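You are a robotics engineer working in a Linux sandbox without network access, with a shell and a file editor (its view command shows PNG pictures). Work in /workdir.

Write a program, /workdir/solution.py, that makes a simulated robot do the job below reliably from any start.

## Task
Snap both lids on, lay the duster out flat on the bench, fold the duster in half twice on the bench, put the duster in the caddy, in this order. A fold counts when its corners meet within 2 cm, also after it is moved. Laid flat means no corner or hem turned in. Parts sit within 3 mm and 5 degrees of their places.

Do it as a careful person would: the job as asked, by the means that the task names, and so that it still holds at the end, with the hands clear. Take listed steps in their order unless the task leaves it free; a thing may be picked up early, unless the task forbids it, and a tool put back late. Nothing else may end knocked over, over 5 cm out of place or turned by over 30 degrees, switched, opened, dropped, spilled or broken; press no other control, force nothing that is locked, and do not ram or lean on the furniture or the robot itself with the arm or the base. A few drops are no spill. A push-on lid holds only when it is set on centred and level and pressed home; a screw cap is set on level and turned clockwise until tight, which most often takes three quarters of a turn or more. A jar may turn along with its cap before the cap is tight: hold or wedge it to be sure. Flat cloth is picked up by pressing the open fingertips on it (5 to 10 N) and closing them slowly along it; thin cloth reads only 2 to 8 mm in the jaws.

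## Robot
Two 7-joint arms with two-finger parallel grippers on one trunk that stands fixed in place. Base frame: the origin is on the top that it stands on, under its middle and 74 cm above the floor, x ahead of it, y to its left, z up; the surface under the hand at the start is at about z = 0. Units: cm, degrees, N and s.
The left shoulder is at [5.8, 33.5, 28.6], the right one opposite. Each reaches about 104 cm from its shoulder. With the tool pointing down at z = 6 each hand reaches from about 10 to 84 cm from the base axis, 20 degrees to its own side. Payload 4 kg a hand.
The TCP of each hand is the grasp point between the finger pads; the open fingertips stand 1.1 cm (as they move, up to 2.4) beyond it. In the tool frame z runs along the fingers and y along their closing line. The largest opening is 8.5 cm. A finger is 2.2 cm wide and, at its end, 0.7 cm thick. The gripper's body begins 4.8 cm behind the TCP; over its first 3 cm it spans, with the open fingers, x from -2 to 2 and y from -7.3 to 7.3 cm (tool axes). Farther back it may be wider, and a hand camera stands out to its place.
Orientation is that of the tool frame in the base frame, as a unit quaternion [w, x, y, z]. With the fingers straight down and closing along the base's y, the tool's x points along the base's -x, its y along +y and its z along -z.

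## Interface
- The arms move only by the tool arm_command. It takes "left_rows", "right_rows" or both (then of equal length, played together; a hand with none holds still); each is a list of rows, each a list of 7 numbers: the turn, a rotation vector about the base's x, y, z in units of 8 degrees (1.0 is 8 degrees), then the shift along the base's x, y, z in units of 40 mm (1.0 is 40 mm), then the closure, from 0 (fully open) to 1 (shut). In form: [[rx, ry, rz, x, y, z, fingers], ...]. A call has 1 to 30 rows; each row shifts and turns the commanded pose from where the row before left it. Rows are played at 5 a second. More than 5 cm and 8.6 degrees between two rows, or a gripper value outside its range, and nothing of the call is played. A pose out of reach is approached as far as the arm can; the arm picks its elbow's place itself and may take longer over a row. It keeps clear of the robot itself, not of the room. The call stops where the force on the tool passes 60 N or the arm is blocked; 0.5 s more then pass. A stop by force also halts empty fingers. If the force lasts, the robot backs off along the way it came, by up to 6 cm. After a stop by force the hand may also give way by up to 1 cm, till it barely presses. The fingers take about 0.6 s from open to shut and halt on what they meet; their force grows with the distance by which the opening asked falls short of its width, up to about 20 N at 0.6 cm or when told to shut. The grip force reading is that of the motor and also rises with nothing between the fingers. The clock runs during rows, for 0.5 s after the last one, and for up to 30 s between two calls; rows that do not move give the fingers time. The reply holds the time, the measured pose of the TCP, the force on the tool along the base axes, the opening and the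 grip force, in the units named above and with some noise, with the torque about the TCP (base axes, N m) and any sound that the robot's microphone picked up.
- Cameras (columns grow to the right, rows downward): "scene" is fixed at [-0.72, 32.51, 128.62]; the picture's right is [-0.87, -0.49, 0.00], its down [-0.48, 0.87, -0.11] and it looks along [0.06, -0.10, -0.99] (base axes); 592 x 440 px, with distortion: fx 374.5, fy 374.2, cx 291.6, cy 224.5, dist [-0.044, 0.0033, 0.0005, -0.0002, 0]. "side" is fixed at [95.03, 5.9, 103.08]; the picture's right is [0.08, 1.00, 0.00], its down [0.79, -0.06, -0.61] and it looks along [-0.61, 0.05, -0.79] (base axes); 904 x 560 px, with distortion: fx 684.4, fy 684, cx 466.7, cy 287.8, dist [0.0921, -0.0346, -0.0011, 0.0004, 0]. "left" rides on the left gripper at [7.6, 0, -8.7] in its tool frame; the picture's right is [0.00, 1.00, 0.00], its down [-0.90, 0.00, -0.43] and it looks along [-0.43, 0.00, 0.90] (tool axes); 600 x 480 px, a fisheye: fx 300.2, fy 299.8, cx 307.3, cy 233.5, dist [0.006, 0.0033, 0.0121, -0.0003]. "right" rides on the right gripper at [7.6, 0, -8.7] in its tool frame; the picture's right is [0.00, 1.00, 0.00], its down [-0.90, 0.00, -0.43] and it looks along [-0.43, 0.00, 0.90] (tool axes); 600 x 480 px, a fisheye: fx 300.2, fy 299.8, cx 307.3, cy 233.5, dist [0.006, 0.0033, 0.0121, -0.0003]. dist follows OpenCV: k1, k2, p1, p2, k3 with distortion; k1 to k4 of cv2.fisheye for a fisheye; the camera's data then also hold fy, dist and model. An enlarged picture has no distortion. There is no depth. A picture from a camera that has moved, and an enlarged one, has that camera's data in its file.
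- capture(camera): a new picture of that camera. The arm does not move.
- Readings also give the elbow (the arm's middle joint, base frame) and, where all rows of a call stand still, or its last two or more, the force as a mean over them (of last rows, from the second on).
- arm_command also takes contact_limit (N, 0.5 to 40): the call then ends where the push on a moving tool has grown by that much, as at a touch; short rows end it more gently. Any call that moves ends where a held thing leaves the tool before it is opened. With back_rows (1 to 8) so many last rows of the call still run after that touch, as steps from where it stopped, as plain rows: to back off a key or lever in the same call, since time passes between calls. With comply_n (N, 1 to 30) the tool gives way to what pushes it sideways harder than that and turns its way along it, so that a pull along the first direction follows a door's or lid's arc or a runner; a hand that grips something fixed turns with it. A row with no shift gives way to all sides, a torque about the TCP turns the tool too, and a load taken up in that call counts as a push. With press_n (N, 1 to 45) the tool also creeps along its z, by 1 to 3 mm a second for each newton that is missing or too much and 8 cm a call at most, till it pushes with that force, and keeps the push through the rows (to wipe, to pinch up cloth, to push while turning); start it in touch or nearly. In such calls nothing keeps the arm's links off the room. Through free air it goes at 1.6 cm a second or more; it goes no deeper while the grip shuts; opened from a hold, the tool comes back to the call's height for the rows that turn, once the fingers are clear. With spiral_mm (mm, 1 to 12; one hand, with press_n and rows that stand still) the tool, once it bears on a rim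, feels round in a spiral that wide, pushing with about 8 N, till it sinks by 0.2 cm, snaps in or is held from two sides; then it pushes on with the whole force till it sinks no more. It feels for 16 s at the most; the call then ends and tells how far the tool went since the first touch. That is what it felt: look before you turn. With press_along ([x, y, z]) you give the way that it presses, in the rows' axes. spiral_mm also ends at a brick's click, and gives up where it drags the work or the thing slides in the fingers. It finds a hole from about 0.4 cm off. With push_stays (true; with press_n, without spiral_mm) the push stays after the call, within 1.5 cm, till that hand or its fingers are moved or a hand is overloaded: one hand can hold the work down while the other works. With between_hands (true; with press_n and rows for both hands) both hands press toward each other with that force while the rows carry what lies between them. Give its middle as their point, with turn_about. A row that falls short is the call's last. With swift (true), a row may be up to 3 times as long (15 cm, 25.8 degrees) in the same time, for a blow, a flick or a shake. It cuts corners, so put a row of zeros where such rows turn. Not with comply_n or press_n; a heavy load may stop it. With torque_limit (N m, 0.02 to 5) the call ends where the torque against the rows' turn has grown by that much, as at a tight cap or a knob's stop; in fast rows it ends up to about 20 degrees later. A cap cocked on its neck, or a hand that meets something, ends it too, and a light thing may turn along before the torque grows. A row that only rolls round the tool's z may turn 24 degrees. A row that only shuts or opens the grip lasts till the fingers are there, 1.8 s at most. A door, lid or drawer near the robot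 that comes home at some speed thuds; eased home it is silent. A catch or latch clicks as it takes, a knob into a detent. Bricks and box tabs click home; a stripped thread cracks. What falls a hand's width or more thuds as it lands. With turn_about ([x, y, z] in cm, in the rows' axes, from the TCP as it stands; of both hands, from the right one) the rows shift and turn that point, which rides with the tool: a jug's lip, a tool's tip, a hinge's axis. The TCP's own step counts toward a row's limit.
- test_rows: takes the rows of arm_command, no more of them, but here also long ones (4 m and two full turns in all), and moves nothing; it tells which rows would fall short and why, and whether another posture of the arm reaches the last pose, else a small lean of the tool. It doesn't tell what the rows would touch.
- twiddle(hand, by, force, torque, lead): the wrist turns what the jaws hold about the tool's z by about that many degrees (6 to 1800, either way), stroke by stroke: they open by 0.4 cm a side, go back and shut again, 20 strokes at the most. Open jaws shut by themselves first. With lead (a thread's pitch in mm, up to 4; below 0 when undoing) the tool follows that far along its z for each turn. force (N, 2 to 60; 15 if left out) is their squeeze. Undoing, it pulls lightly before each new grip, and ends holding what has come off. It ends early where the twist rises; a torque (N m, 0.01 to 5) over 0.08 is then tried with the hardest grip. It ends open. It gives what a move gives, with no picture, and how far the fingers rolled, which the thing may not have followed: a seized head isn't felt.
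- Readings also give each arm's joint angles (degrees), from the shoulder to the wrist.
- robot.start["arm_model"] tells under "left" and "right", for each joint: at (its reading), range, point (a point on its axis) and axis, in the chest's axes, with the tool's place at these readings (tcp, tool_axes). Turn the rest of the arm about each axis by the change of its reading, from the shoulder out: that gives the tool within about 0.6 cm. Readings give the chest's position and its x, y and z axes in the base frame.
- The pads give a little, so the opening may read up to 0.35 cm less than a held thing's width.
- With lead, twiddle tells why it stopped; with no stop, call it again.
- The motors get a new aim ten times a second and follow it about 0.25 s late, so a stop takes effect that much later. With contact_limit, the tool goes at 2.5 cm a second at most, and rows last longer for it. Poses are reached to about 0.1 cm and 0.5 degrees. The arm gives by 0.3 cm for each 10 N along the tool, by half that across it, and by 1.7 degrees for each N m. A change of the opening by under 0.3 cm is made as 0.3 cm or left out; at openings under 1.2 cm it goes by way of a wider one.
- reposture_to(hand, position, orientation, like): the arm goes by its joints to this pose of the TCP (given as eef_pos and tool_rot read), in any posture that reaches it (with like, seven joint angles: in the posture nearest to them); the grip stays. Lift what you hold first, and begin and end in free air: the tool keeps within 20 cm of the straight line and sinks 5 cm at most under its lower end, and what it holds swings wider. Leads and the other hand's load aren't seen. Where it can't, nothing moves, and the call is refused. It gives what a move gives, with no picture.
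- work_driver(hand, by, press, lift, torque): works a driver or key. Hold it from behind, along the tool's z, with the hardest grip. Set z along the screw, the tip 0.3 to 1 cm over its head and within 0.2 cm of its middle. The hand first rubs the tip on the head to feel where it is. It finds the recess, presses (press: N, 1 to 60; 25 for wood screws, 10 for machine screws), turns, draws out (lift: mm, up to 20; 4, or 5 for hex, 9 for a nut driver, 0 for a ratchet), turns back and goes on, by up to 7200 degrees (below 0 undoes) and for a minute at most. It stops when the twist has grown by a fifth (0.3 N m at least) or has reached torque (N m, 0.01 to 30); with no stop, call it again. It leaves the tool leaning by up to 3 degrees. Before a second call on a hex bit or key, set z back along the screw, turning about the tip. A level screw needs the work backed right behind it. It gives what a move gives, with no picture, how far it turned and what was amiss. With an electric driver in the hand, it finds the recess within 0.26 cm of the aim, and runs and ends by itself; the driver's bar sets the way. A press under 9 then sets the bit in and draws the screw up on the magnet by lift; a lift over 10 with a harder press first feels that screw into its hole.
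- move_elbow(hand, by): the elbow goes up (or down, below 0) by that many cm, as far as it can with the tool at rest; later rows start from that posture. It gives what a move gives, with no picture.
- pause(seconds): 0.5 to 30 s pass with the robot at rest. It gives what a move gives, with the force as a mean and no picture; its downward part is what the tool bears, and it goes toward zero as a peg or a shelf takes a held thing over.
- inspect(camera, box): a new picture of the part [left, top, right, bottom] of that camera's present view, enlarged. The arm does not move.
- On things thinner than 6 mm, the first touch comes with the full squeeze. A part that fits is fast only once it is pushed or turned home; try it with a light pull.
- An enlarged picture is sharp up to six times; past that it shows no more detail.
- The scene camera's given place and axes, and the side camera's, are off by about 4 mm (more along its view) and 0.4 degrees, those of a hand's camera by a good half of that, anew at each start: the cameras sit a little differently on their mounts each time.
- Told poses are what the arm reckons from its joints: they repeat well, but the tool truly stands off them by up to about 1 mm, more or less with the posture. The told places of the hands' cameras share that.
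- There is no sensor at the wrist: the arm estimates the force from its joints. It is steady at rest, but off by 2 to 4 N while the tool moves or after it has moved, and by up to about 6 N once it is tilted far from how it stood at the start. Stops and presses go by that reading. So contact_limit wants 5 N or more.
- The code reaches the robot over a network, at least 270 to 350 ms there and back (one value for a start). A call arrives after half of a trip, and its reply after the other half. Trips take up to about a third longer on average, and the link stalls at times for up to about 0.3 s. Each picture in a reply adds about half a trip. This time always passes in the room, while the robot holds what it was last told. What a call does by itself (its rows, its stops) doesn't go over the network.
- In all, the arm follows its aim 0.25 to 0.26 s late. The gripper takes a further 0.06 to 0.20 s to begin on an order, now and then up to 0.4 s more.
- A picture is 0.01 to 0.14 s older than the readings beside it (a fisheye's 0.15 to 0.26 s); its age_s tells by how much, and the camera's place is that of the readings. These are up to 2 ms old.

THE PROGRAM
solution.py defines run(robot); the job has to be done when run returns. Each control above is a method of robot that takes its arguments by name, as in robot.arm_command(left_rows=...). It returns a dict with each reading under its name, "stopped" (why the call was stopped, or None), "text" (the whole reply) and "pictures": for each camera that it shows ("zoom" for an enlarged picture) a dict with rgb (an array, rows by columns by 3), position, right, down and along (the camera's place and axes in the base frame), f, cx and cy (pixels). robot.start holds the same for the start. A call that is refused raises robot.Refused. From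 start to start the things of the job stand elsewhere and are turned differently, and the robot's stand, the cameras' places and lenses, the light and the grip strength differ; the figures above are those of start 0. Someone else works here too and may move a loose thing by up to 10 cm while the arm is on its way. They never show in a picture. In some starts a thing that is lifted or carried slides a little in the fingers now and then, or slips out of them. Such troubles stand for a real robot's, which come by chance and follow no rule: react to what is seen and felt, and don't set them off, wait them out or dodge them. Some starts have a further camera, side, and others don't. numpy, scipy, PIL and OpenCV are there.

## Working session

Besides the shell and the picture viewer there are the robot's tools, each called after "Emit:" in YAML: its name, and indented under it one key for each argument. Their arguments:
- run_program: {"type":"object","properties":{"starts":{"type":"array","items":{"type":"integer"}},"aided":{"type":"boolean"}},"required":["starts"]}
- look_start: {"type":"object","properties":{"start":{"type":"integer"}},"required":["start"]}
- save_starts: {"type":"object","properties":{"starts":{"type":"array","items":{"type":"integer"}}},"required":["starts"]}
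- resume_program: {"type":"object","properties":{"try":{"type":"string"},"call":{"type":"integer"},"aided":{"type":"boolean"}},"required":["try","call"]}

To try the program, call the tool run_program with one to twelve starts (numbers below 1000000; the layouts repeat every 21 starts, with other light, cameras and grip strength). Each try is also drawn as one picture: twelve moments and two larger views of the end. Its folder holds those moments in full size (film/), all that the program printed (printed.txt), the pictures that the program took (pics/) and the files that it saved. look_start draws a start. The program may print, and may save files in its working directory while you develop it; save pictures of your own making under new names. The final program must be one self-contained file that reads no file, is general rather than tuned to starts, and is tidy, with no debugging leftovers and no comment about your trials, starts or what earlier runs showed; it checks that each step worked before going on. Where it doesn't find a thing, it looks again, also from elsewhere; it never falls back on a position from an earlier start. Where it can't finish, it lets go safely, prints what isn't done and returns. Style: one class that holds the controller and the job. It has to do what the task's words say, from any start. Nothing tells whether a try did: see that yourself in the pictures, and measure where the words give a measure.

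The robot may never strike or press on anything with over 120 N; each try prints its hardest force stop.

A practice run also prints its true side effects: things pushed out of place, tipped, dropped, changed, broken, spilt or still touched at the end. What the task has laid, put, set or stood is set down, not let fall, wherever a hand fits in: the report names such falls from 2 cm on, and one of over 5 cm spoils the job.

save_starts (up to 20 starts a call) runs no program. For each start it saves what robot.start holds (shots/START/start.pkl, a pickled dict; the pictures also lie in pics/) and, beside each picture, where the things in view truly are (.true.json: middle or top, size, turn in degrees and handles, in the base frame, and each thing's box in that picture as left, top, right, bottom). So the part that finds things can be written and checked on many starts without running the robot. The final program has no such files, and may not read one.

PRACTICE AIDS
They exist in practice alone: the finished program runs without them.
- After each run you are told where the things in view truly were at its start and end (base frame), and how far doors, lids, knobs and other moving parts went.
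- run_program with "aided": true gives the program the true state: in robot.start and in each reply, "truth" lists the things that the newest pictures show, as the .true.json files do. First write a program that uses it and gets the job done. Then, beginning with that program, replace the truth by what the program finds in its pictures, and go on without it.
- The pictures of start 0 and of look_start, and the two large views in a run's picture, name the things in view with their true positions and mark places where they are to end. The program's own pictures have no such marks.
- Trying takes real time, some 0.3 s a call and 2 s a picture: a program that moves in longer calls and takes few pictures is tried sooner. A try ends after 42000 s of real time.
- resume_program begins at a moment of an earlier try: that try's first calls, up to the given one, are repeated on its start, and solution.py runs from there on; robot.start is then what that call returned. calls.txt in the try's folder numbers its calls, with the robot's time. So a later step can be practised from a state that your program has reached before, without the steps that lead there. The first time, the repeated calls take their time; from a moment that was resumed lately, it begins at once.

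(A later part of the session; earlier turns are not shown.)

View /workdir/v/m.png

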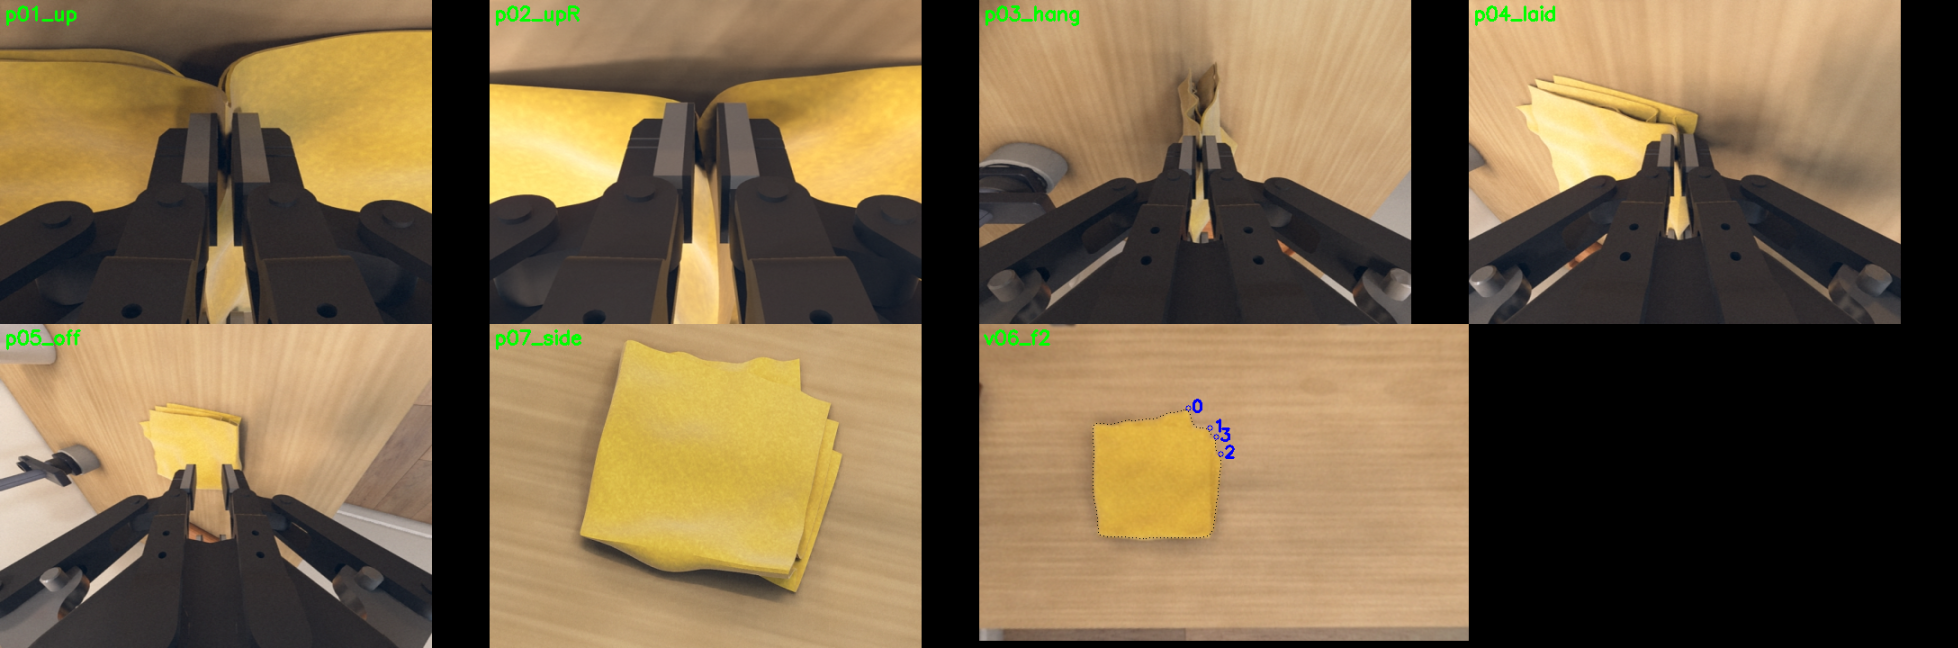

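```bash
cd /workdir && ls && wc -l src/*.py && cat mk.sh && cat src/head.py src/shape.py
```

```text
__pycache__
an1.py
base.py
e1.py
e2.py
e3.py
fake.py
ld.py
lg.sh
mk.sh
mont.py
pics
runs
shots
solution.py
src
start0
summ.py
t.py
t2.py
v
vw.py
  149 src/cloth.py
  175 src/cloth_old.py
  333 src/cloth_v2.py
   66 src/dev.py
  121 src/head.py
  181 src/motion.py
  120 src/shape.py
   54 src/x1.py
   47 src/x10.py
   17 src/x2.py
   51 src/x3.py
   19 src/x4.py
   14 src/x5.py
   28 src/x6.py
   58 src/x7.py
   46 src/x8.py
   46 src/x9.py
 1525 total
#!/bin/bash
cd /workdir/src; cat head.py shape.py motion.py dev.py "$@" > ../solution.py; python3 -m py_compile ../solution.py; date
"""Two-armed job: snap both tin lids on, spread the duster, fold it twice and put it in the caddy.

Units are cm, degrees and N; places are in the robot's base frame.
"""
import itertools

import cv2
import numpy as np
from scipy import ndimage, optimize
from scipy.spatial.transform import Rotation

HANDS = ('left', 'right')
TOOL_DOWN = Rotation.from_matrix(np.diag([-1.0, 1.0, -1.0]))
UPPER_ARM, FOREARM, HAND_LENGTH = 42.1, 31.4, 30.95
SHOULDER_AHEAD, SHOULDER_ASIDE = 6.0, 33.0
WRIST_GAP = 18.0
FULL_OPENING = 8.53
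CAMERA_OFFSET = 7.6


class Stuck(Exception):
    """A step of the job could not be finished."""


def unit(vector):
    return np.asarray(vector, float) / max(np.linalg.norm(vector), 1e-9)


def heading(degrees):
    return np.array([np.cos(np.radians(degrees)), np.sin(np.radians(degrees))])


def bearing(vector):
    return np.degrees(np.arctan2(vector[1], vector[0]))


def wrap(degrees, period=360.0):
    return (degrees + period / 2) % period - period / 2


def left_of(vector):
    return np.array([-vector[1], vector[0]])


def distance(a, b):
    return float(np.linalg.norm(np.subtract(a, b)))


def tip_depth(opening):
    """How far the fingertips stand beyond the TCP at this opening."""
    return np.sqrt(5.715 ** 2 - (opening / 2 - 0.6) ** 2) - 3.305


def tool_rotation(yaw, lean):
    """Fingers down, turned by yaw; lean (degrees, a level vector) tips the wrist that way."""
    tip = Rotation.from_rotvec([-lean[1], lean[0], 0.0], degrees=True)
    return tip * Rotation.from_euler('z', yaw, degrees=True) * TOOL_DOWN


def tip_pose(xy, height, yaw, opening, tilt, pitch=(0.0, 0.0)):
    """The aim that holds the fingertips at a place, tilted about the line that they close along.

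    Shut fingers may also be pitched along that line.
    """
    lean = heading(yaw) * tilt + pitch
    up = unit(wrist_of(np.zeros(3), lean))
    heel = 1.1 * abs(np.sin(np.radians(tilt))) + 0.75 * np.sin(np.radians(np.linalg.norm(pitch)))
    depth = tip_depth(opening)
    return np.array([*(xy + up[:2] * (depth - 0.5)), height + depth * up[2] + heel, yaw, *lean, opening])


def wrist_of(point, lean):
    tilt = np.radians(np.linalg.norm(lean))
    return np.asarray(point, float) + HAND_LENGTH * np.array([*(unit(lean) * np.sin(tilt)), np.cos(tilt)])


def row_between(aim, goal):
    turn = tool_rotation(goal[3], goal[4:6]) * tool_rotation(aim[3], aim[4:6]).inv()
    row = [*(turn.as_rotvec(degrees=True) / 8), *((goal[:3] - aim[:3]) / 4), np.clip(1 - goal[6] / FULL_OPENING, 0, 1)]
    return [float(value) for value in row]


def project(picture, points):
    """Pixels at which points of the base frame show in a picture."""
    offset = np.asarray(points, float) - picture['position']
    x, y, z = offset @ picture['right'], offset @ picture['down'], offset @ picture['along']
    k = picture.get('dist')
    if picture.get('model') == 'fisheye':
        radius = np.hypot(x, y) + 1e-12
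        angle = np.arctan2(radius, z)
        scale = angle * np.polyval([k[3], k[2], k[1], k[0], 1.0], angle ** 2) / radius
        u, v = x * scale, y * scale
    else:
        u, v = x / np.maximum(z, 1e-3), y / np.maximum(z, 1e-3)
        if k is not None:
            r2 = np.minimum(u * u + v * v, 2.0)
            scale = np.polyval([k[4], k[1], k[0], 1.0], r2)
            u, v = (u * scale + 2 * k[2] * u * v + k[3] * (r2 + 2 * u * u),
                    v * scale + k[2] * (r2 + 2 * v * v) + 2 * k[3] * u * v)
    return np.stack([picture['cx'] + picture['f'] * u, picture['cy'] + picture.get('fy', picture['f']) * v], -1)


def sample(picture, points):
    """Colours of a picture at a grid of points, and which of the points it shows."""
    pixels = project(picture, points).astype(np.float32)
    rows, columns = picture['rgb'].shape[:2]
    shown = (pixels[..., 0] > 1) & (pixels[..., 0] < columns - 2) & (pixels[..., 1] > 1) & (pixels[..., 1] < rows - 2)
    colours = cv2.remap(picture['rgb'].astype(np.float32), pixels[..., 0], pixels[..., 1], cv2.INTER_LINEAR)
    return colours, shown


def yellowness(colours):
    logs = np.log(colours + 4.0)
    return 2 * logs[..., 1] - logs[..., 0] - logs[..., 2]


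def top_view(picture, low, high, height, step):
    """The picture redrawn from above on the level plane at this height; rows run along x."""
    x, y = np.meshgrid(np.arange(low[0], high[0], step), np.arange(low[1], high[1], step), indexing='ij')
    return sample(picture, np.stack([x, y, np.full_like(x, height)], -1))


SIDE = 31.0
LAYER = 0.12
PINCH = 4.6
GATHERED = 1.3
CELL = 0.15
WORK_LOW, WORK_HIGH = np.array([8.0, -30.0]), np.array([60.0, 62.0])


def cloth_mask(picture, height=0.2):
    """The largest yellow patch on the bench as a top-view mask, and whether all of it is in view."""
    colours, shown = top_view(picture, WORK_LOW, WORK_HIGH, height, CELL)
    colours = cv2.GaussianBlur(colours, (0, 0), 0.7)
    yellow = yellowness(colours)
    lit = shown & (colours[..., 0] > 0.55 * np.median(colours[..., 0][shown]))
    wood = np.percentile(yellow[lit], 40)
    mask = ndimage.binary_opening((yellow > wood + 0.17) & shown & (colours[..., 0] > 35), iterations=1)
    labels, count = ndimage.label(ndimage.binary_closing(mask, iterations=3))
    if count == 0:
        return None, False
    mask = ndimage.binary_fill_holes(labels == 1 + np.argmax(np.bincount(labels.ravel())[1:]))
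    if mask.sum() * CELL ** 2 < 50:
        return None, False
    rim = ndimage.binary_dilation(mask, iterations=5) & ~mask
    hidden = ~shown | (colours[..., 0] < 0.3 * np.median(colours[..., 0][mask]))
    return mask, (rim & hidden).sum() < 0.03 * rim.sum()


def outline_of(mask, spacing=0.25):
    """The edge of a mask as evenly spaced points, anticlockwise seen from above."""
    contour = max(cv2.findContours(mask.astype(np.uint8), cv2.RETR_EXTERNAL, cv2.CHAIN_APPROX_NONE)[0], key=len)
    points = ndimage.gaussian_filter1d(contour[:, 0, ::-1] * CELL + WORK_LOW, 1.5, axis=0, mode='wrap')
    if cv2.contourArea(points.astype(np.float32), oriented=True) < 0:
        points = points[::-1]
    closed = np.vstack([points, points[:1]])
    along = np.r_[0, np.cumsum(np.linalg.norm(np.diff(closed, axis=0), axis=1))]
    marks = np.arange(0, along[-1], spacing)
    return np.stack([np.interp(marks, along, closed[:, axis]) for axis in (0, 1)], -1)


def area_of(outline):
    return cv2.contourArea(outline.astype(np.float32))


def tips_of(outline, reach=14):
    """The outline's convex corners, each with its place, its angle and the way into the cloth."""
    ahead, behind = np.roll(outline, -reach, 0) - outline, np.roll(outline, reach, 0) - outline
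    angles = (bearing(behind.T) - bearing(ahead.T)) % 360
    tips = []
    for index in np.flatnonzero((angles == ndimage.minimum_filter1d(angles, 17, mode='wrap')) & (angles < 150)):
        inward = heading(bearing(ahead[index]) + angles[index] / 2)
        tips.append({'index': index, 'point': outline[index], 'angle': angles[index], 'inward': inward})
    return tips


def whole_edges(outline, tips, corners=()):
    """Pairs of tips that may lie on one hem, the likeliest first; corners are tips known to be the cloth's own."""
    pairs = []
    for first, second in itertools.permutations(tips, 2):
        steps = (second['index'] - first['index']) % len(outline)
        length = distance(first['point'], second['point'])
        if not 0.55 * SIDE < length < 1.25 * SIDE or steps > len(outline) / 2:
            continue
        stretch = np.roll(outline, -first['index'], 0)[:steps] - first['point']
        bow = stretch @ left_of(unit(second['point'] - first['point']))
        doubt = (max(0.0, SIDE - 1.0 - length) / 2.5 + max(0.0, length - SIDE - 0.7) / 1.0
                 + max(0.0, -bow.min() - 0.4) / 0.8 + max(0.0, bow.max() - 1.0) / 2.0)
        for tip in (first, second):
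            if any(tip is corner for corner in corners):
                doubt -= 1.0
            else:
                doubt += max(0.0, tip['angle'] - 98) / 15 + max(0.0, 80 - tip['angle']) / 25
        pairs.append((doubt, first, second))
    return sorted(pairs, key=lambda pair: pair[0])


def pinch_spot(outline, point, yaw, caution=0.0):
    """The place nearest to a point of the outline where fingers turned by yaw find enough cloth between them."""
    axes, step = np.array([heading(yaw), heading(yaw + 90)]), 0.1
    patch = np.zeros((241, 241), np.uint8)
    cv2.fillPoly(patch, [np.round((outline - point) @ axes.T / step + 120).astype(np.int32)], 1)
    cover = cv2.blur(patch.astype(np.float32), (int((2.9 + 2 * caution) / step) | 1, int((PINCH + 1.5 + caution) / step) | 1))
    across, along = (np.indices(patch.shape) - 120) * step
    cost = np.hypot(along, across) + 7.5 * (1 - cover) + 20 * np.maximum(0, 0.6 - cover)
    best = np.unravel_index(np.argmin(cost), cost.shape)
    return point + np.array([along[best], across[best]]) @ axes


def fit_quad(outline):
    """The four corners, anticlockwise, of the straight-sided figure that fits an outline best."""
    quad = cv2.boxPoints(cv2.minAreaRect(outline.astype(np.float32))).astype(float)
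    if cv2.contourArea(quad.astype(np.float32), oriented=True) < 0:
        quad = quad[::-1]
    for band in (2.5, 1.0):
        lines = []
        for start, end in zip(quad, np.roll(quad, -1, 0)):
            way = unit(end - start)
            along, off = (outline - start) @ way, (outline - start) @ left_of(way)
            near = (np.abs(off) < band) & (np.abs(along / distance(start, end) - 0.5) < 0.38)
            if near.sum() < 8:
                return quad
            line = cv2.fitLine(outline[near].astype(np.float32), cv2.DIST_HUBER, 0.15, 0.01, 0.01).ravel()
            normal = left_of(line[:2])
            lines.append([*normal, normal @ line[2:]])
        lines = np.array(lines, float)
        quad = np.array([np.linalg.lstsq(lines[[k - 1, k], :2], lines[[k - 1, k], 2], rcond=None)[0] for k in range(4)])
    return quad


def side_lengths(quad):
    return np.linalg.norm(np.roll(quad, -1, 0) - quad, axis=1)


def flat_faults(outline):
    """How far an outline falls short of the spread square: at its worst corner, and along its hems."""
    quad = fit_quad(outline)
    corner = max(np.linalg.norm(outline - point, axis=1).min() for point in quad)
    dent = max(cv2.pointPolygonTest(quad.astype(np.float32), (float(x), float(y)), True) for x, y in outline)
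    return corner, max(dent, np.abs(side_lengths(quad) - SIDE).max())
```

```bash
cd /workdir && cat src/motion.py src/cloth.py src/dev.py
```

```text
class Job:
    """The controller of both arms, and the job that it does with them.

    A hand's aim is [x, y, z, yaw, lean_x, lean_y, opening]. Yaw is kept unwrapped so that the
    wrist never turns through its stop.
    """

    def __init__(self, robot):
        self.robot = robot
        self.reading = robot.start
        self.shoulder, self.aim = {}, {}
        chest = np.array(robot.start['chest position'])
        for hand, sense in zip(HANDS, (-1, 1)):
            self.shoulder[hand] = chest + [SHOULDER_AHEAD, -sense * SHOULDER_ASIDE, 0.0]
            opening = self.opening(hand)
            self.aim[hand] = np.array([0, 0, 0, 0, 0, 0, 0.0 if opening < 1.5 else min(opening, FULL_OPENING)])
            self.resync(hand)
        self.setup()

    # ------------------------------------------------------------------ readings

    def position(self, hand):
        return np.array(self.reading[hand + '_eef_pos'], float)

    def opening(self, hand):
        return self.reading[hand + '_gripper_width']

    def force(self, hand):
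        return np.array(self.reading[hand + '_contact_force'], float)

    def azimuth(self, hand, point):
        return bearing(np.asarray(point[:2]) - self.shoulder[hand][:2])

    def resync(self, hand):
        """Take the measured pose as the hand's aim."""
        w, x, y, z = self.reading[hand + '_tool_rot']
        rotation = Rotation.from_quat([x, y, z, w])
        up = -rotation.apply([0, 0, 1])
        lean = unit(up[:2]) * np.degrees(np.arccos(np.clip(up[2], -1, 1)))
        yaw = (tool_rotation(0, lean).inv() * rotation).as_rotvec(degrees=True)[2]
        roll = self.reading[hand + '_joint angles'][6] * (1 if hand == 'right' else -1)
        about = self.azimuth(hand, self.position(hand)) + roll - 180
        self.aim[hand][:6] = [*self.position(hand), about + wrap(-yaw - about), *lean]

    # ------------------------------------------------------------------ reach

    def in_reach(self, hand, point, lean, margin=0.0):
        """Whether the elbow and the wrist's bend stay within their ranges at this pose."""
        wrist = wrist_of(point, lean) - self.shoulder[hand]
        up = unit(wrist_of(point, lean) - point)
        span = np.linalg.norm(wrist)
        if not 24.9 + margin < span < 72.6 - margin or np.linalg.norm(wrist[:2]) < 14:
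            return False
        bend = np.arccos((span ** 2 + FOREARM ** 2 - UPPER_ARM ** 2) / (2 * span * FOREARM))
        rise = np.arcsin(wrist[2] / span) - bend
        forearm = np.array([*(unit(wrist[:2]) * np.cos(rise)), np.sin(rise)])
        return np.degrees(np.arccos(-forearm @ up)) < 113 - margin

    def lean_for(self, hand, point, wish=(0.0, 0.0)):
        """The lean nearest to the wished one with which the hand reaches a point, or None."""
        outward = heading(self.azimuth(hand, point))
        for amount in np.arange(0, 46, 1.0):
            for sign in (1, -1):
                lean = np.asarray(wish) + sign * amount * outward
                if self.in_reach(hand, point, lean):
                    return lean
        return None

    def pose(self, hand, xy, z, yaw=None, opening=None, lean=(0.0, 0.0)):
        """An aim at this place, leaning only as far as reach demands."""
        aim = self.aim[hand]
        point = [xy[0], xy[1], z]
        reachable = self.lean_for(hand, point, lean)
        return np.array([*point, aim[3] if yaw is None else yaw, *(lean if reachable is None else reachable),
                         aim[6] if opening is None else opening])

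    def yaw_for(self, hand, xy, yaw, period=360.0, prefer=-180.0):
        """The turn equal to yaw (within the period) that is nearest a chosen point of the wrist's range."""
        middle = self.azimuth(hand, xy) + prefer
        return middle + wrap(yaw - middle, period)

    def tip_poses(self, places, height, opening, like=None, pitch=(0.0, 0.0)):
        """Aims that put fingertips at places {hand: (xy, yaw)} with the wrists apart, or None.

        The hands lean as nearly as they can by like, a lean for each.
        """
        choices = []
        for hand, (xy, yaw) in places.items():
            if abs(yaw - self.azimuth(hand, xy) + 180) > 168:
                return None
            aims = [tip_pose(xy, height, yaw, opening, tilt, pitch) for tilt in range(-36, 37, 2)]
            wish = np.zeros(2) if like is None else like[hand]
            choices.append([(((aim[4:6] - wish) @ heading(yaw)) ** 2, wrist_of(aim[:3], aim[4:6]), aim)
                            for aim in aims if self.in_reach(hand, aim[:3], aim[4:6], 0.3)])
        apart = [both for both in itertools.product(*choices) if len(both) < 2 or distance(both[0][1], both[1][1]) > WRIST_GAP]
        if not apart:
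            return None
        best = min(apart, key=lambda both: sum(choice[0] for choice in both))
        return {hand: choice[2] for hand, choice in zip(places, best)}

    # ------------------------------------------------------------------ motion

    def paths(self, legs, step, turn_step):
        """Each hand's aims, one a row, through waypoints; a leg may give its own step or rows."""
        hands = [hand for hand in HANDS if any(hand in leg for leg in legs)]
        paths = {hand: [self.aim[hand]] for hand in hands}
        for leg in legs:
            count = leg.get('rows', 1)
            for hand in hands:
                change = leg.get(hand, paths[hand][-1]) - paths[hand][-1]
                turn = abs(change[3]) + np.linalg.norm(change[4:6])
                count = max(count, np.linalg.norm(change[:3]) / leg.get('step', step), turn / turn_step)
            for hand in hands:
                last = paths[hand][-1]
                paths[hand] += list(np.linspace(last, leg.get(hand, last), int(np.ceil(count - 1e-6)) + 1)[1:])
        return paths

    def can_move(self, *legs):
        """Whether the robot finds every one of these waypoints in reach."""
        paths = self.paths([{hand: leg[hand] for hand in HANDS if hand in leg} for leg in legs], 40.0, 70.0)
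        rows = {hand + '_rows': [row_between(*pair) for pair in zip(path, path[1:])][:30] for hand, path in paths.items()}
        text = self.robot.test_rows(**rows)['text']
        if 'every row is in reach' not in text: self.note('TEST', text[:300])  #DEV
        return 'every row is in reach' in text

    def move(self, *legs, step=4.5, **options):
        """Go through waypoints, each of which gives hands their next aim. True if the hands got there."""
        paths = self.paths(legs, step, 8.2)
        self.heard = ''
        for first in range(0, len(next(iter(paths.values()))) - 1, 30):
            parts = {hand: path[first:first + 31] for hand, path in paths.items()}
            rows = {hand + '_rows': [row_between(*pair) for pair in zip(part, part[1:])] for hand, part in parts.items()}
            self.reading = self.robot.arm_command(**rows, **options)
            self.heard += ' '.join(line for line in self.reading['text'].splitlines() if line.startswith('heard'))
            self.aim.update({hand: part[-1].copy() for hand, part in parts.items()})
            self.trace(paths, options)  #DEV
            short = any(distance(self.aim[hand][:3], self.position(hand)) > 1.5 for hand in parts)
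            if self.reading['stopped'] or short:
                for hand in parts:
                    self.resync(hand)
                return False
        return True

    def straighten(self, hand):
        """Bring an arm whose elbow has swung aside back to its upright posture."""
        if abs(self.reading[hand + '_joint angles'][2]) < 45:
            return
        aim = self.park(hand)
        aim[3] = self.yaw_for(hand, aim[:2], aim[3], 360.0)
        sense, azimuth = (1 if hand == 'right' else -1), self.azimuth(hand, aim[:2])
        x, y, z, w = tool_rotation(aim[3], aim[4:6]).as_quat()
        like = [sense * azimuth, 20.0, 0.0, 90.0, 0.0, 70.0, sense * (aim[3] - azimuth + 180)]
        try:
            self.reading = self.robot.reposture_to(hand=hand, position=aim[:3].tolist(), orientation=[w, x, y, z], like=like)
        except self.robot.Refused as error:
            self.note('REPOSTURE refused', error)  #DEV
            return
        self.note('REPOSTURE', hand, self.reading[hand + '_joint angles'], self.reading['text'][:200])  #DEV
        self.resync(hand)

    def shifted(self, hand, x=0.0, y=0.0, z=0.0, opening=None):
        aim = self.aim[hand] + [x, y, z, 0, 0, 0, 0]
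        if opening is not None:
            aim[6] = opening
        return aim

    def picture(self, camera):
        reply = self.robot.capture(camera=camera)
        self.truth = reply.get('truth', self.truth)  #DEV
        return reply['pictures'][camera]

    def enlarged(self, camera, view, points):
        """An enlarged picture of the part of a camera's view that holds these points."""
        pixels = project(view, points)
        rows, columns = view['rgb'].shape[:2]
        low, high = np.maximum(pixels.min(0), 0), np.minimum(pixels.max(0), [columns - 1, rows - 1])
        reply = self.robot.inspect(camera=camera, box=[int(value) for value in (*low, *high)])
        self.truth = reply.get('truth', self.truth)  #DEV
        return reply['pictures']['zoom']

    # ------------------------------------------------------------------ handling cloth

    def park(self, hand):
        """An aim that keeps a hand out of the way and out of the other's view."""
        xy = self.shoulder[hand][:2] + ([34.0, 12.0] if hand == 'left' else [32.0, 14.0])
        return self.pose(hand, xy, 26.0, opening=FULL_OPENING)

    def see_cloth(self, near):
        """The duster's outline, seen from above by the left hand, or None."""
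        for attempt in range(4):
            spot = np.array([np.clip(near[0], 30, 44) + 0.5, np.clip(near[1], -2, 45)])
            yaw = self.yaw_for('left', spot, 180)
            self.move({'right': self.park('right'), 'left': self.shifted('left', z=max(0.0, 15 - self.aim['left'][2]))},
                      {'left': self.pose('left', spot, 35 + 2 * attempt, yaw, FULL_OPENING)}, {'rows': 2})
            view = self.picture('left')
            mask, whole = cloth_mask(view)
            if mask is None:
                near = np.array([38.0, (40.0, 0.0, 20.0, 20.0)[attempt]])
                continue
            outline = outline_of(mask)
            self.seen = view
            if whole or attempt == 3:
                return outline
            near = (outline.min(0) + outline.max(0)) / 2
        return None

    def holds(self, hand):
        return self.opening(hand) > 0.06

    def press(self, hands, force):
        """Lower the fingertips the last bit, till each hand bears on the bench with about this force."""
        rest = {hand: self.force(hand)[2] for hand in hands}
        for _ in range(6):
            legs = {}
            for hand in hands:
                miss = force - (self.force(hand)[2] - rest[hand])
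                if abs(miss) > 2.0:
                    legs[hand] = self.shifted(hand, z=-(0.4 if miss > force - 1.5 else np.clip(miss / 24, -0.5, 0.35)))
            if not legs:
                break
            self.move(legs)

    def sweeps(self, hands, openings, front):
        """Legs that set the fingers to these openings along the bench; only the one toward front moves."""
        legs = []
        for opening in openings:
            legs.append({})
            for hand in hands:
                was = self.aim[hand][6]
                rise = (tip_depth(opening) - tip_depth(was)) * np.cos(np.radians(np.linalg.norm(self.aim[hand][4:6])))
                legs[-1][hand] = self.shifted(hand, *(front * (opening - was) / 2), rise, opening)
        return legs

    def pinch(self, low, front=np.zeros(2), force=7.0, step=0.8, grip=0.0):
        """From aims just over the cloth: press the open fingertips on it, close them slowly and lift a little."""
        hands = list(low)
        if not self.move(self.above(low), {**low, 'step': 3.0}):
            return False
        self.press(hands, force)
        opening = self.aim[hands[0]][6]
        legs = self.sweeps(hands, np.linspace(opening, GATHERED, int(np.ceil((opening - GATHERED) / step)) + 1)[1:], front)
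        eased = {hand: legs[-1][hand] + [0, 0, 0.2 + force / 30, 0, 0, 0, 0] for hand in hands}
        shut = {hand: np.array([*eased[hand][:6], grip]) for hand in hands}
        self.move(*legs, legs[-1], eased, eased, eased, shut, shut, shut)
        self.du('closed'); self.note('CLOSED', [self.opening(h) for h in hands])  #DEV
        self.move({**{hand: self.shifted(hand, z=2.0) for hand in hands}, 'step': 1.0})
        self.du('pinched'); self.note('PINCH', {h: (int(np.linalg.norm(self.aim[h][4:6])), self.opening(h), self.reading[h + '_grip_force']) for h in hands})  #DEV
        return True

    def above(self, aims, height=13.0):
        return {hand: self.pose(hand, aim[:2], height, aim[3], aim[6], aim[4:6]) for hand, aim in aims.items()}

    def release(self, hands, front=np.zeros(2)):
        """Open fingers that rest on the cloth, which smooths their pinch out, and rise."""
        self.move(*self.sweeps(hands, np.arange(1.3, PINCH + 1.3, 0.7), front))
        self.move({**{hand: self.shifted(hand, z=3.0) for hand in hands}, 'step': 1.5}, self.above({hand: self.aim[hand] for hand in hands}))

    def put_back(self, hands, front=np.zeros(2)):
        """Lower fingers that have just pinched onto the bench again, and let go."""
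        self.move({**{hand: self.shifted(hand, z=-2.0) for hand in hands}, 'step': 1.0})
        self.release(hands, front)

    def laying(self, places, way, hang, drag, floor, pitch=0.0, grip=0.0):
        """Legs that draw hanging cloth down along a way, to end with the fingertips at places; or None.

        The hands always go farther ahead than down, so the cloth stays taut and takes no pleat.
        """
        legs, like = [], None
        for back, height, share in ((0.0, 0.0, 1.0), (3.5, 1.2, 1.0), (3.5 + (hang + drag) / 2, 1.2 + hang / 2, 0.6),
                                    (5.0 + hang + drag, 2.7 + hang, 0.0)):
            aims = self.tip_poses({hand: (xy - back * way, yaw) for hand, (xy, yaw) in places.items()},
                                  floor + height, grip, like, pitch * share * way)
            if aims is None:
                return None
            like = {hand: aim[4:6] for hand, aim in aims.items()}
            legs.insert(0, {**aims, 'step': 1.2 if back == 0 else 2.5})
        return legs

    def plan_two(self, spots, front, ends, lay, leans=None, opening=PINCH):
        """A plan to pinch two spots {hand: xy}, turn them in the air and lay the cloth down along lay's way.

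        ends is where the point between the fingertips is to arrive. None if the plan is out of reach.
        """
        line, span = bearing(spots['left'] - spots['right']), distance(spots['left'], spots['right'])
        final = line + wrap(bearing(lay['way']) + 90 - line, 180) if lay.get('either') else bearing(lay['way']) + 90
        turn = wrap(final - line)
        starts, goals = {}, {}
        for hand, sign in zip(HANDS, (1, -1)):
            goal = ends + sign * span / 2 * heading(final)
            shift = (self.azimuth(hand, goal) - self.azimuth(hand, spots[hand]) - turn) / 2
            yaw = self.yaw_for(hand, spots[hand], line + 90 * (1 + sign), 180 if span > 21 else 360, shift - 180)
            starts[hand], goals[hand] = (spots[hand], yaw), (goal, yaw + turn)
        low = self.tip_poses(starts, 0.8, opening, leans)
        legs = self.laying(goals, **{key: lay[key] for key in lay if key != 'either'}) if low else None
        arms = [np.linspace(self.shoulder[hand][:2], spots[hand], 30) for hand in HANDS]
        gap = np.linalg.norm(arms[0][:, None] - arms[1][None], axis=2).min()
        if not legs or gap < 0.3 * span:
            return None
        plan = {'starts': starts, 'goals': goals, 'low': low, 'front': front, 'lay': lay, 'legs': legs, 'final': final}
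        plan['lift'] = self.carrying(plan, legs[0])
        plan['cost'] = sum(np.linalg.norm(low[hand][4:6]) for hand in HANDS) + 30 * (1 - gap / span)
        return plan if plan['lift'] else None

    def carrying(self, plan, top):
        """Legs that lift both hands from their pinch and turn them, a fixed span apart, to the aims of top."""
        starts = plan['starts']
        middle, line = (starts['left'][0] + starts['right'][0]) / 2, starts['left'][0] - starts['right'][0]
        middle = middle - plan['front'] * plan['low']['left'][6] / 2
        turn = top['left'][3] - starts['left'][1]
        goal = (top['left'][:3] + top['right'][:3]) / 2
        legs = []
        for done, risen in ((0.0, 0.45), (0.0, 0.85), (0.2, 1.0), (0.45, 1.0), (0.72, 1.0)):
            places = {hand: (middle + (goal[:2] - middle) * done + sign * (np.linalg.norm(line) - 0.3) / 2 * heading(bearing(line) + turn * done),
                             starts[hand][1] + turn * done) for hand, sign in zip(HANDS, (1, -1))}
            blend = {hand: (plan['low'][hand] + (top[hand] - plan['low'][hand]) * done)[4:6] for hand in HANDS}
            aims = self.tip_poses(places, (goal[2] - 2.4) * risen, top['left'][6], blend)
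            if aims is None:
                return None
            legs.append({**aims, 'step': 3.0})
        return legs + [top]

    def feasible(self, plan):
        return plan is not None and self.can_move(self.above(plan['low']), plan['low'], *plan['lift'], *plan['legs'][1:])

    def draw_off(self, hands, way):
        """Let go of a fold: loosen the fingers and draw them off it."""
        self.move({**{hand: self.shifted(hand, z=0.5, opening=1.8) for hand in hands}, 'rows': 3})
        self.move({**{hand: self.shifted(hand, *(2.5 * way), 2.5) for hand in hands}, 'step': 1.0},
                  self.above({hand: self.shifted(hand, *(2.5 * way)) for hand in hands}))
    truth = None
    t0 = None
    def note(self, *a):
        with open('log.txt', 'a') as f: print(*a, file=f)
    def trace(self, paths, options):
        import time
        r = self.reading
        if r.get('truth'): self.truth = r['truth']
        now = time.time(); self.t0 = self.t0 or now
        s = f"  . t={r['clock']} ({now-self.t0:.0f}s)"
        for h in paths:
            s += f" {h[0].upper()} {np.round(self.position(h),1).tolist()} y{self.aim[h][3]:.0f} l{np.linalg.norm(self.aim[h][4:6]):.0f} F{np.round(self.force(h)).astype(int).tolist()} w{self.opening(h)} g{r[h+'_grip_force']}"
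            e = distance(self.position(h), self.aim[h][:3])
            if e > 0.5 and not r['stopped']: s += f' OFF{e:.1f}'
        if options: s += ' ' + str(options)
        ex = [l for l in r['text'].split('\n') if not l.startswith(('left_', 'right_', 'chest', 'clock', 'right joints', 'left joints'))]
        self.note(s, ' | '.join(ex)[:330])
    def things(self, name):
        return [t for t in (self.truth or self.robot.start.get('truth') or []) if t['name'] == name]
    def du(self, tag=''):
        t = self.things('duster')
        if not t: return None
        t = t[0]
        c = np.array(t['own_corners']); d = lambda i, j: round(distance(c[i], c[j]), 1)
        self.note('DUSTER', tag, 'own', t['own_corners'], 'open', t['lies_open'], 'top', t['top_z'], 'sides', d(0, 1), d(1, 2), d(2, 3), d(3, 0), 'diag', d(0, 2), d(1, 3))
        return np.array(t['own_corners'])
    nsave = 0
    def dump(self, pic, tag, marks=(), low=(14, -12), high=(58, 56), outline=None):
        import pickle
        self.nsave += 1
        t = self.things('duster')
        col, _ = top_view(pic, low, high, 0.2, 0.125)
        im = np.ascontiguousarray(col.clip(0, 255).astype(np.uint8)[:, :, ::-1])
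        px = lambda p: (int((p[1]-low[1])*8), int((p[0]-low[0])*8))
        if outline is not None:
            for p in outline[::2]: im[min(max(px(p)[1], 0), im.shape[0]-1), min(max(px(p)[0], 0), im.shape[1]-1)] = 0
        if t:
            for k, c in enumerate(t[0]['own_corners']):
                cv2.circle(im, px(c), 3, (255, 0, 0), 1); cv2.putText(im, f'{k}', px(np.add(c, 0.5)), 0, 0.6, (255, 0, 0), 2)
        for m in marks: cv2.circle(im, px(m), 6, (0, 0, 255), 2)
        cv2.imwrite(f'v{self.nsave:02d}_{tag}.png', im)
        pickle.dump(dict(pic=pic, truth=t), open(f'v{self.nsave:02d}_{tag}.pkl', 'wb'))
    def true_free(self):
        t = [t for t in self.things('caddy') if 'top' in t][0]
        ex = heading(t['yaw'] + 180); c = np.array(t['top'][:2]) + 3.6*left_of(ex)
        return max((c + a*13.5*ex + b*15*left_of(ex))[1] for a in (-1, 1) for b in (-1, 1))
    def key(self):
        return int(round(self.robot.start['pictures']['scene']['position'][0]*100 + self.robot.start['pictures']['scene']['position'][1]*100))

    views = {}
    def peek(self, tag, centre, size=9.0, camera='side'):
        if camera not in self.views or camera in HANDS:
            try: self.views[camera] = self.picture(camera)
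            except self.robot.Refused: camera = 'scene'; self.views[camera] = self.picture(camera)
        view = self.views[camera]
        c = np.array([*centre[:2], centre[2] if len(centre) > 2 else 1.5])
        pts = [c + size*(a*np.array(view['right']) + b*np.array(view['down'])) for a in (-1, 1) for b in (-.75, .75)]
        z = self.enlarged(camera, view, pts)
        self.nsave += 1
        cv2.imwrite(f'p{self.nsave:02d}_{tag}.png', cv2.resize(z['rgb'][:, :, ::-1], (480, 360), interpolation=cv2.INTER_AREA))
    filming = False
    def film(self, tag):
        if self.filming:
            hs = [h for h in HANDS if self.opening(h) < 7] or HANDS
            c = np.mean([self.position(h) for h in hs], 0)
            self.peek(tag, [c[0], c[1], c[2]/2], 26.0)
```

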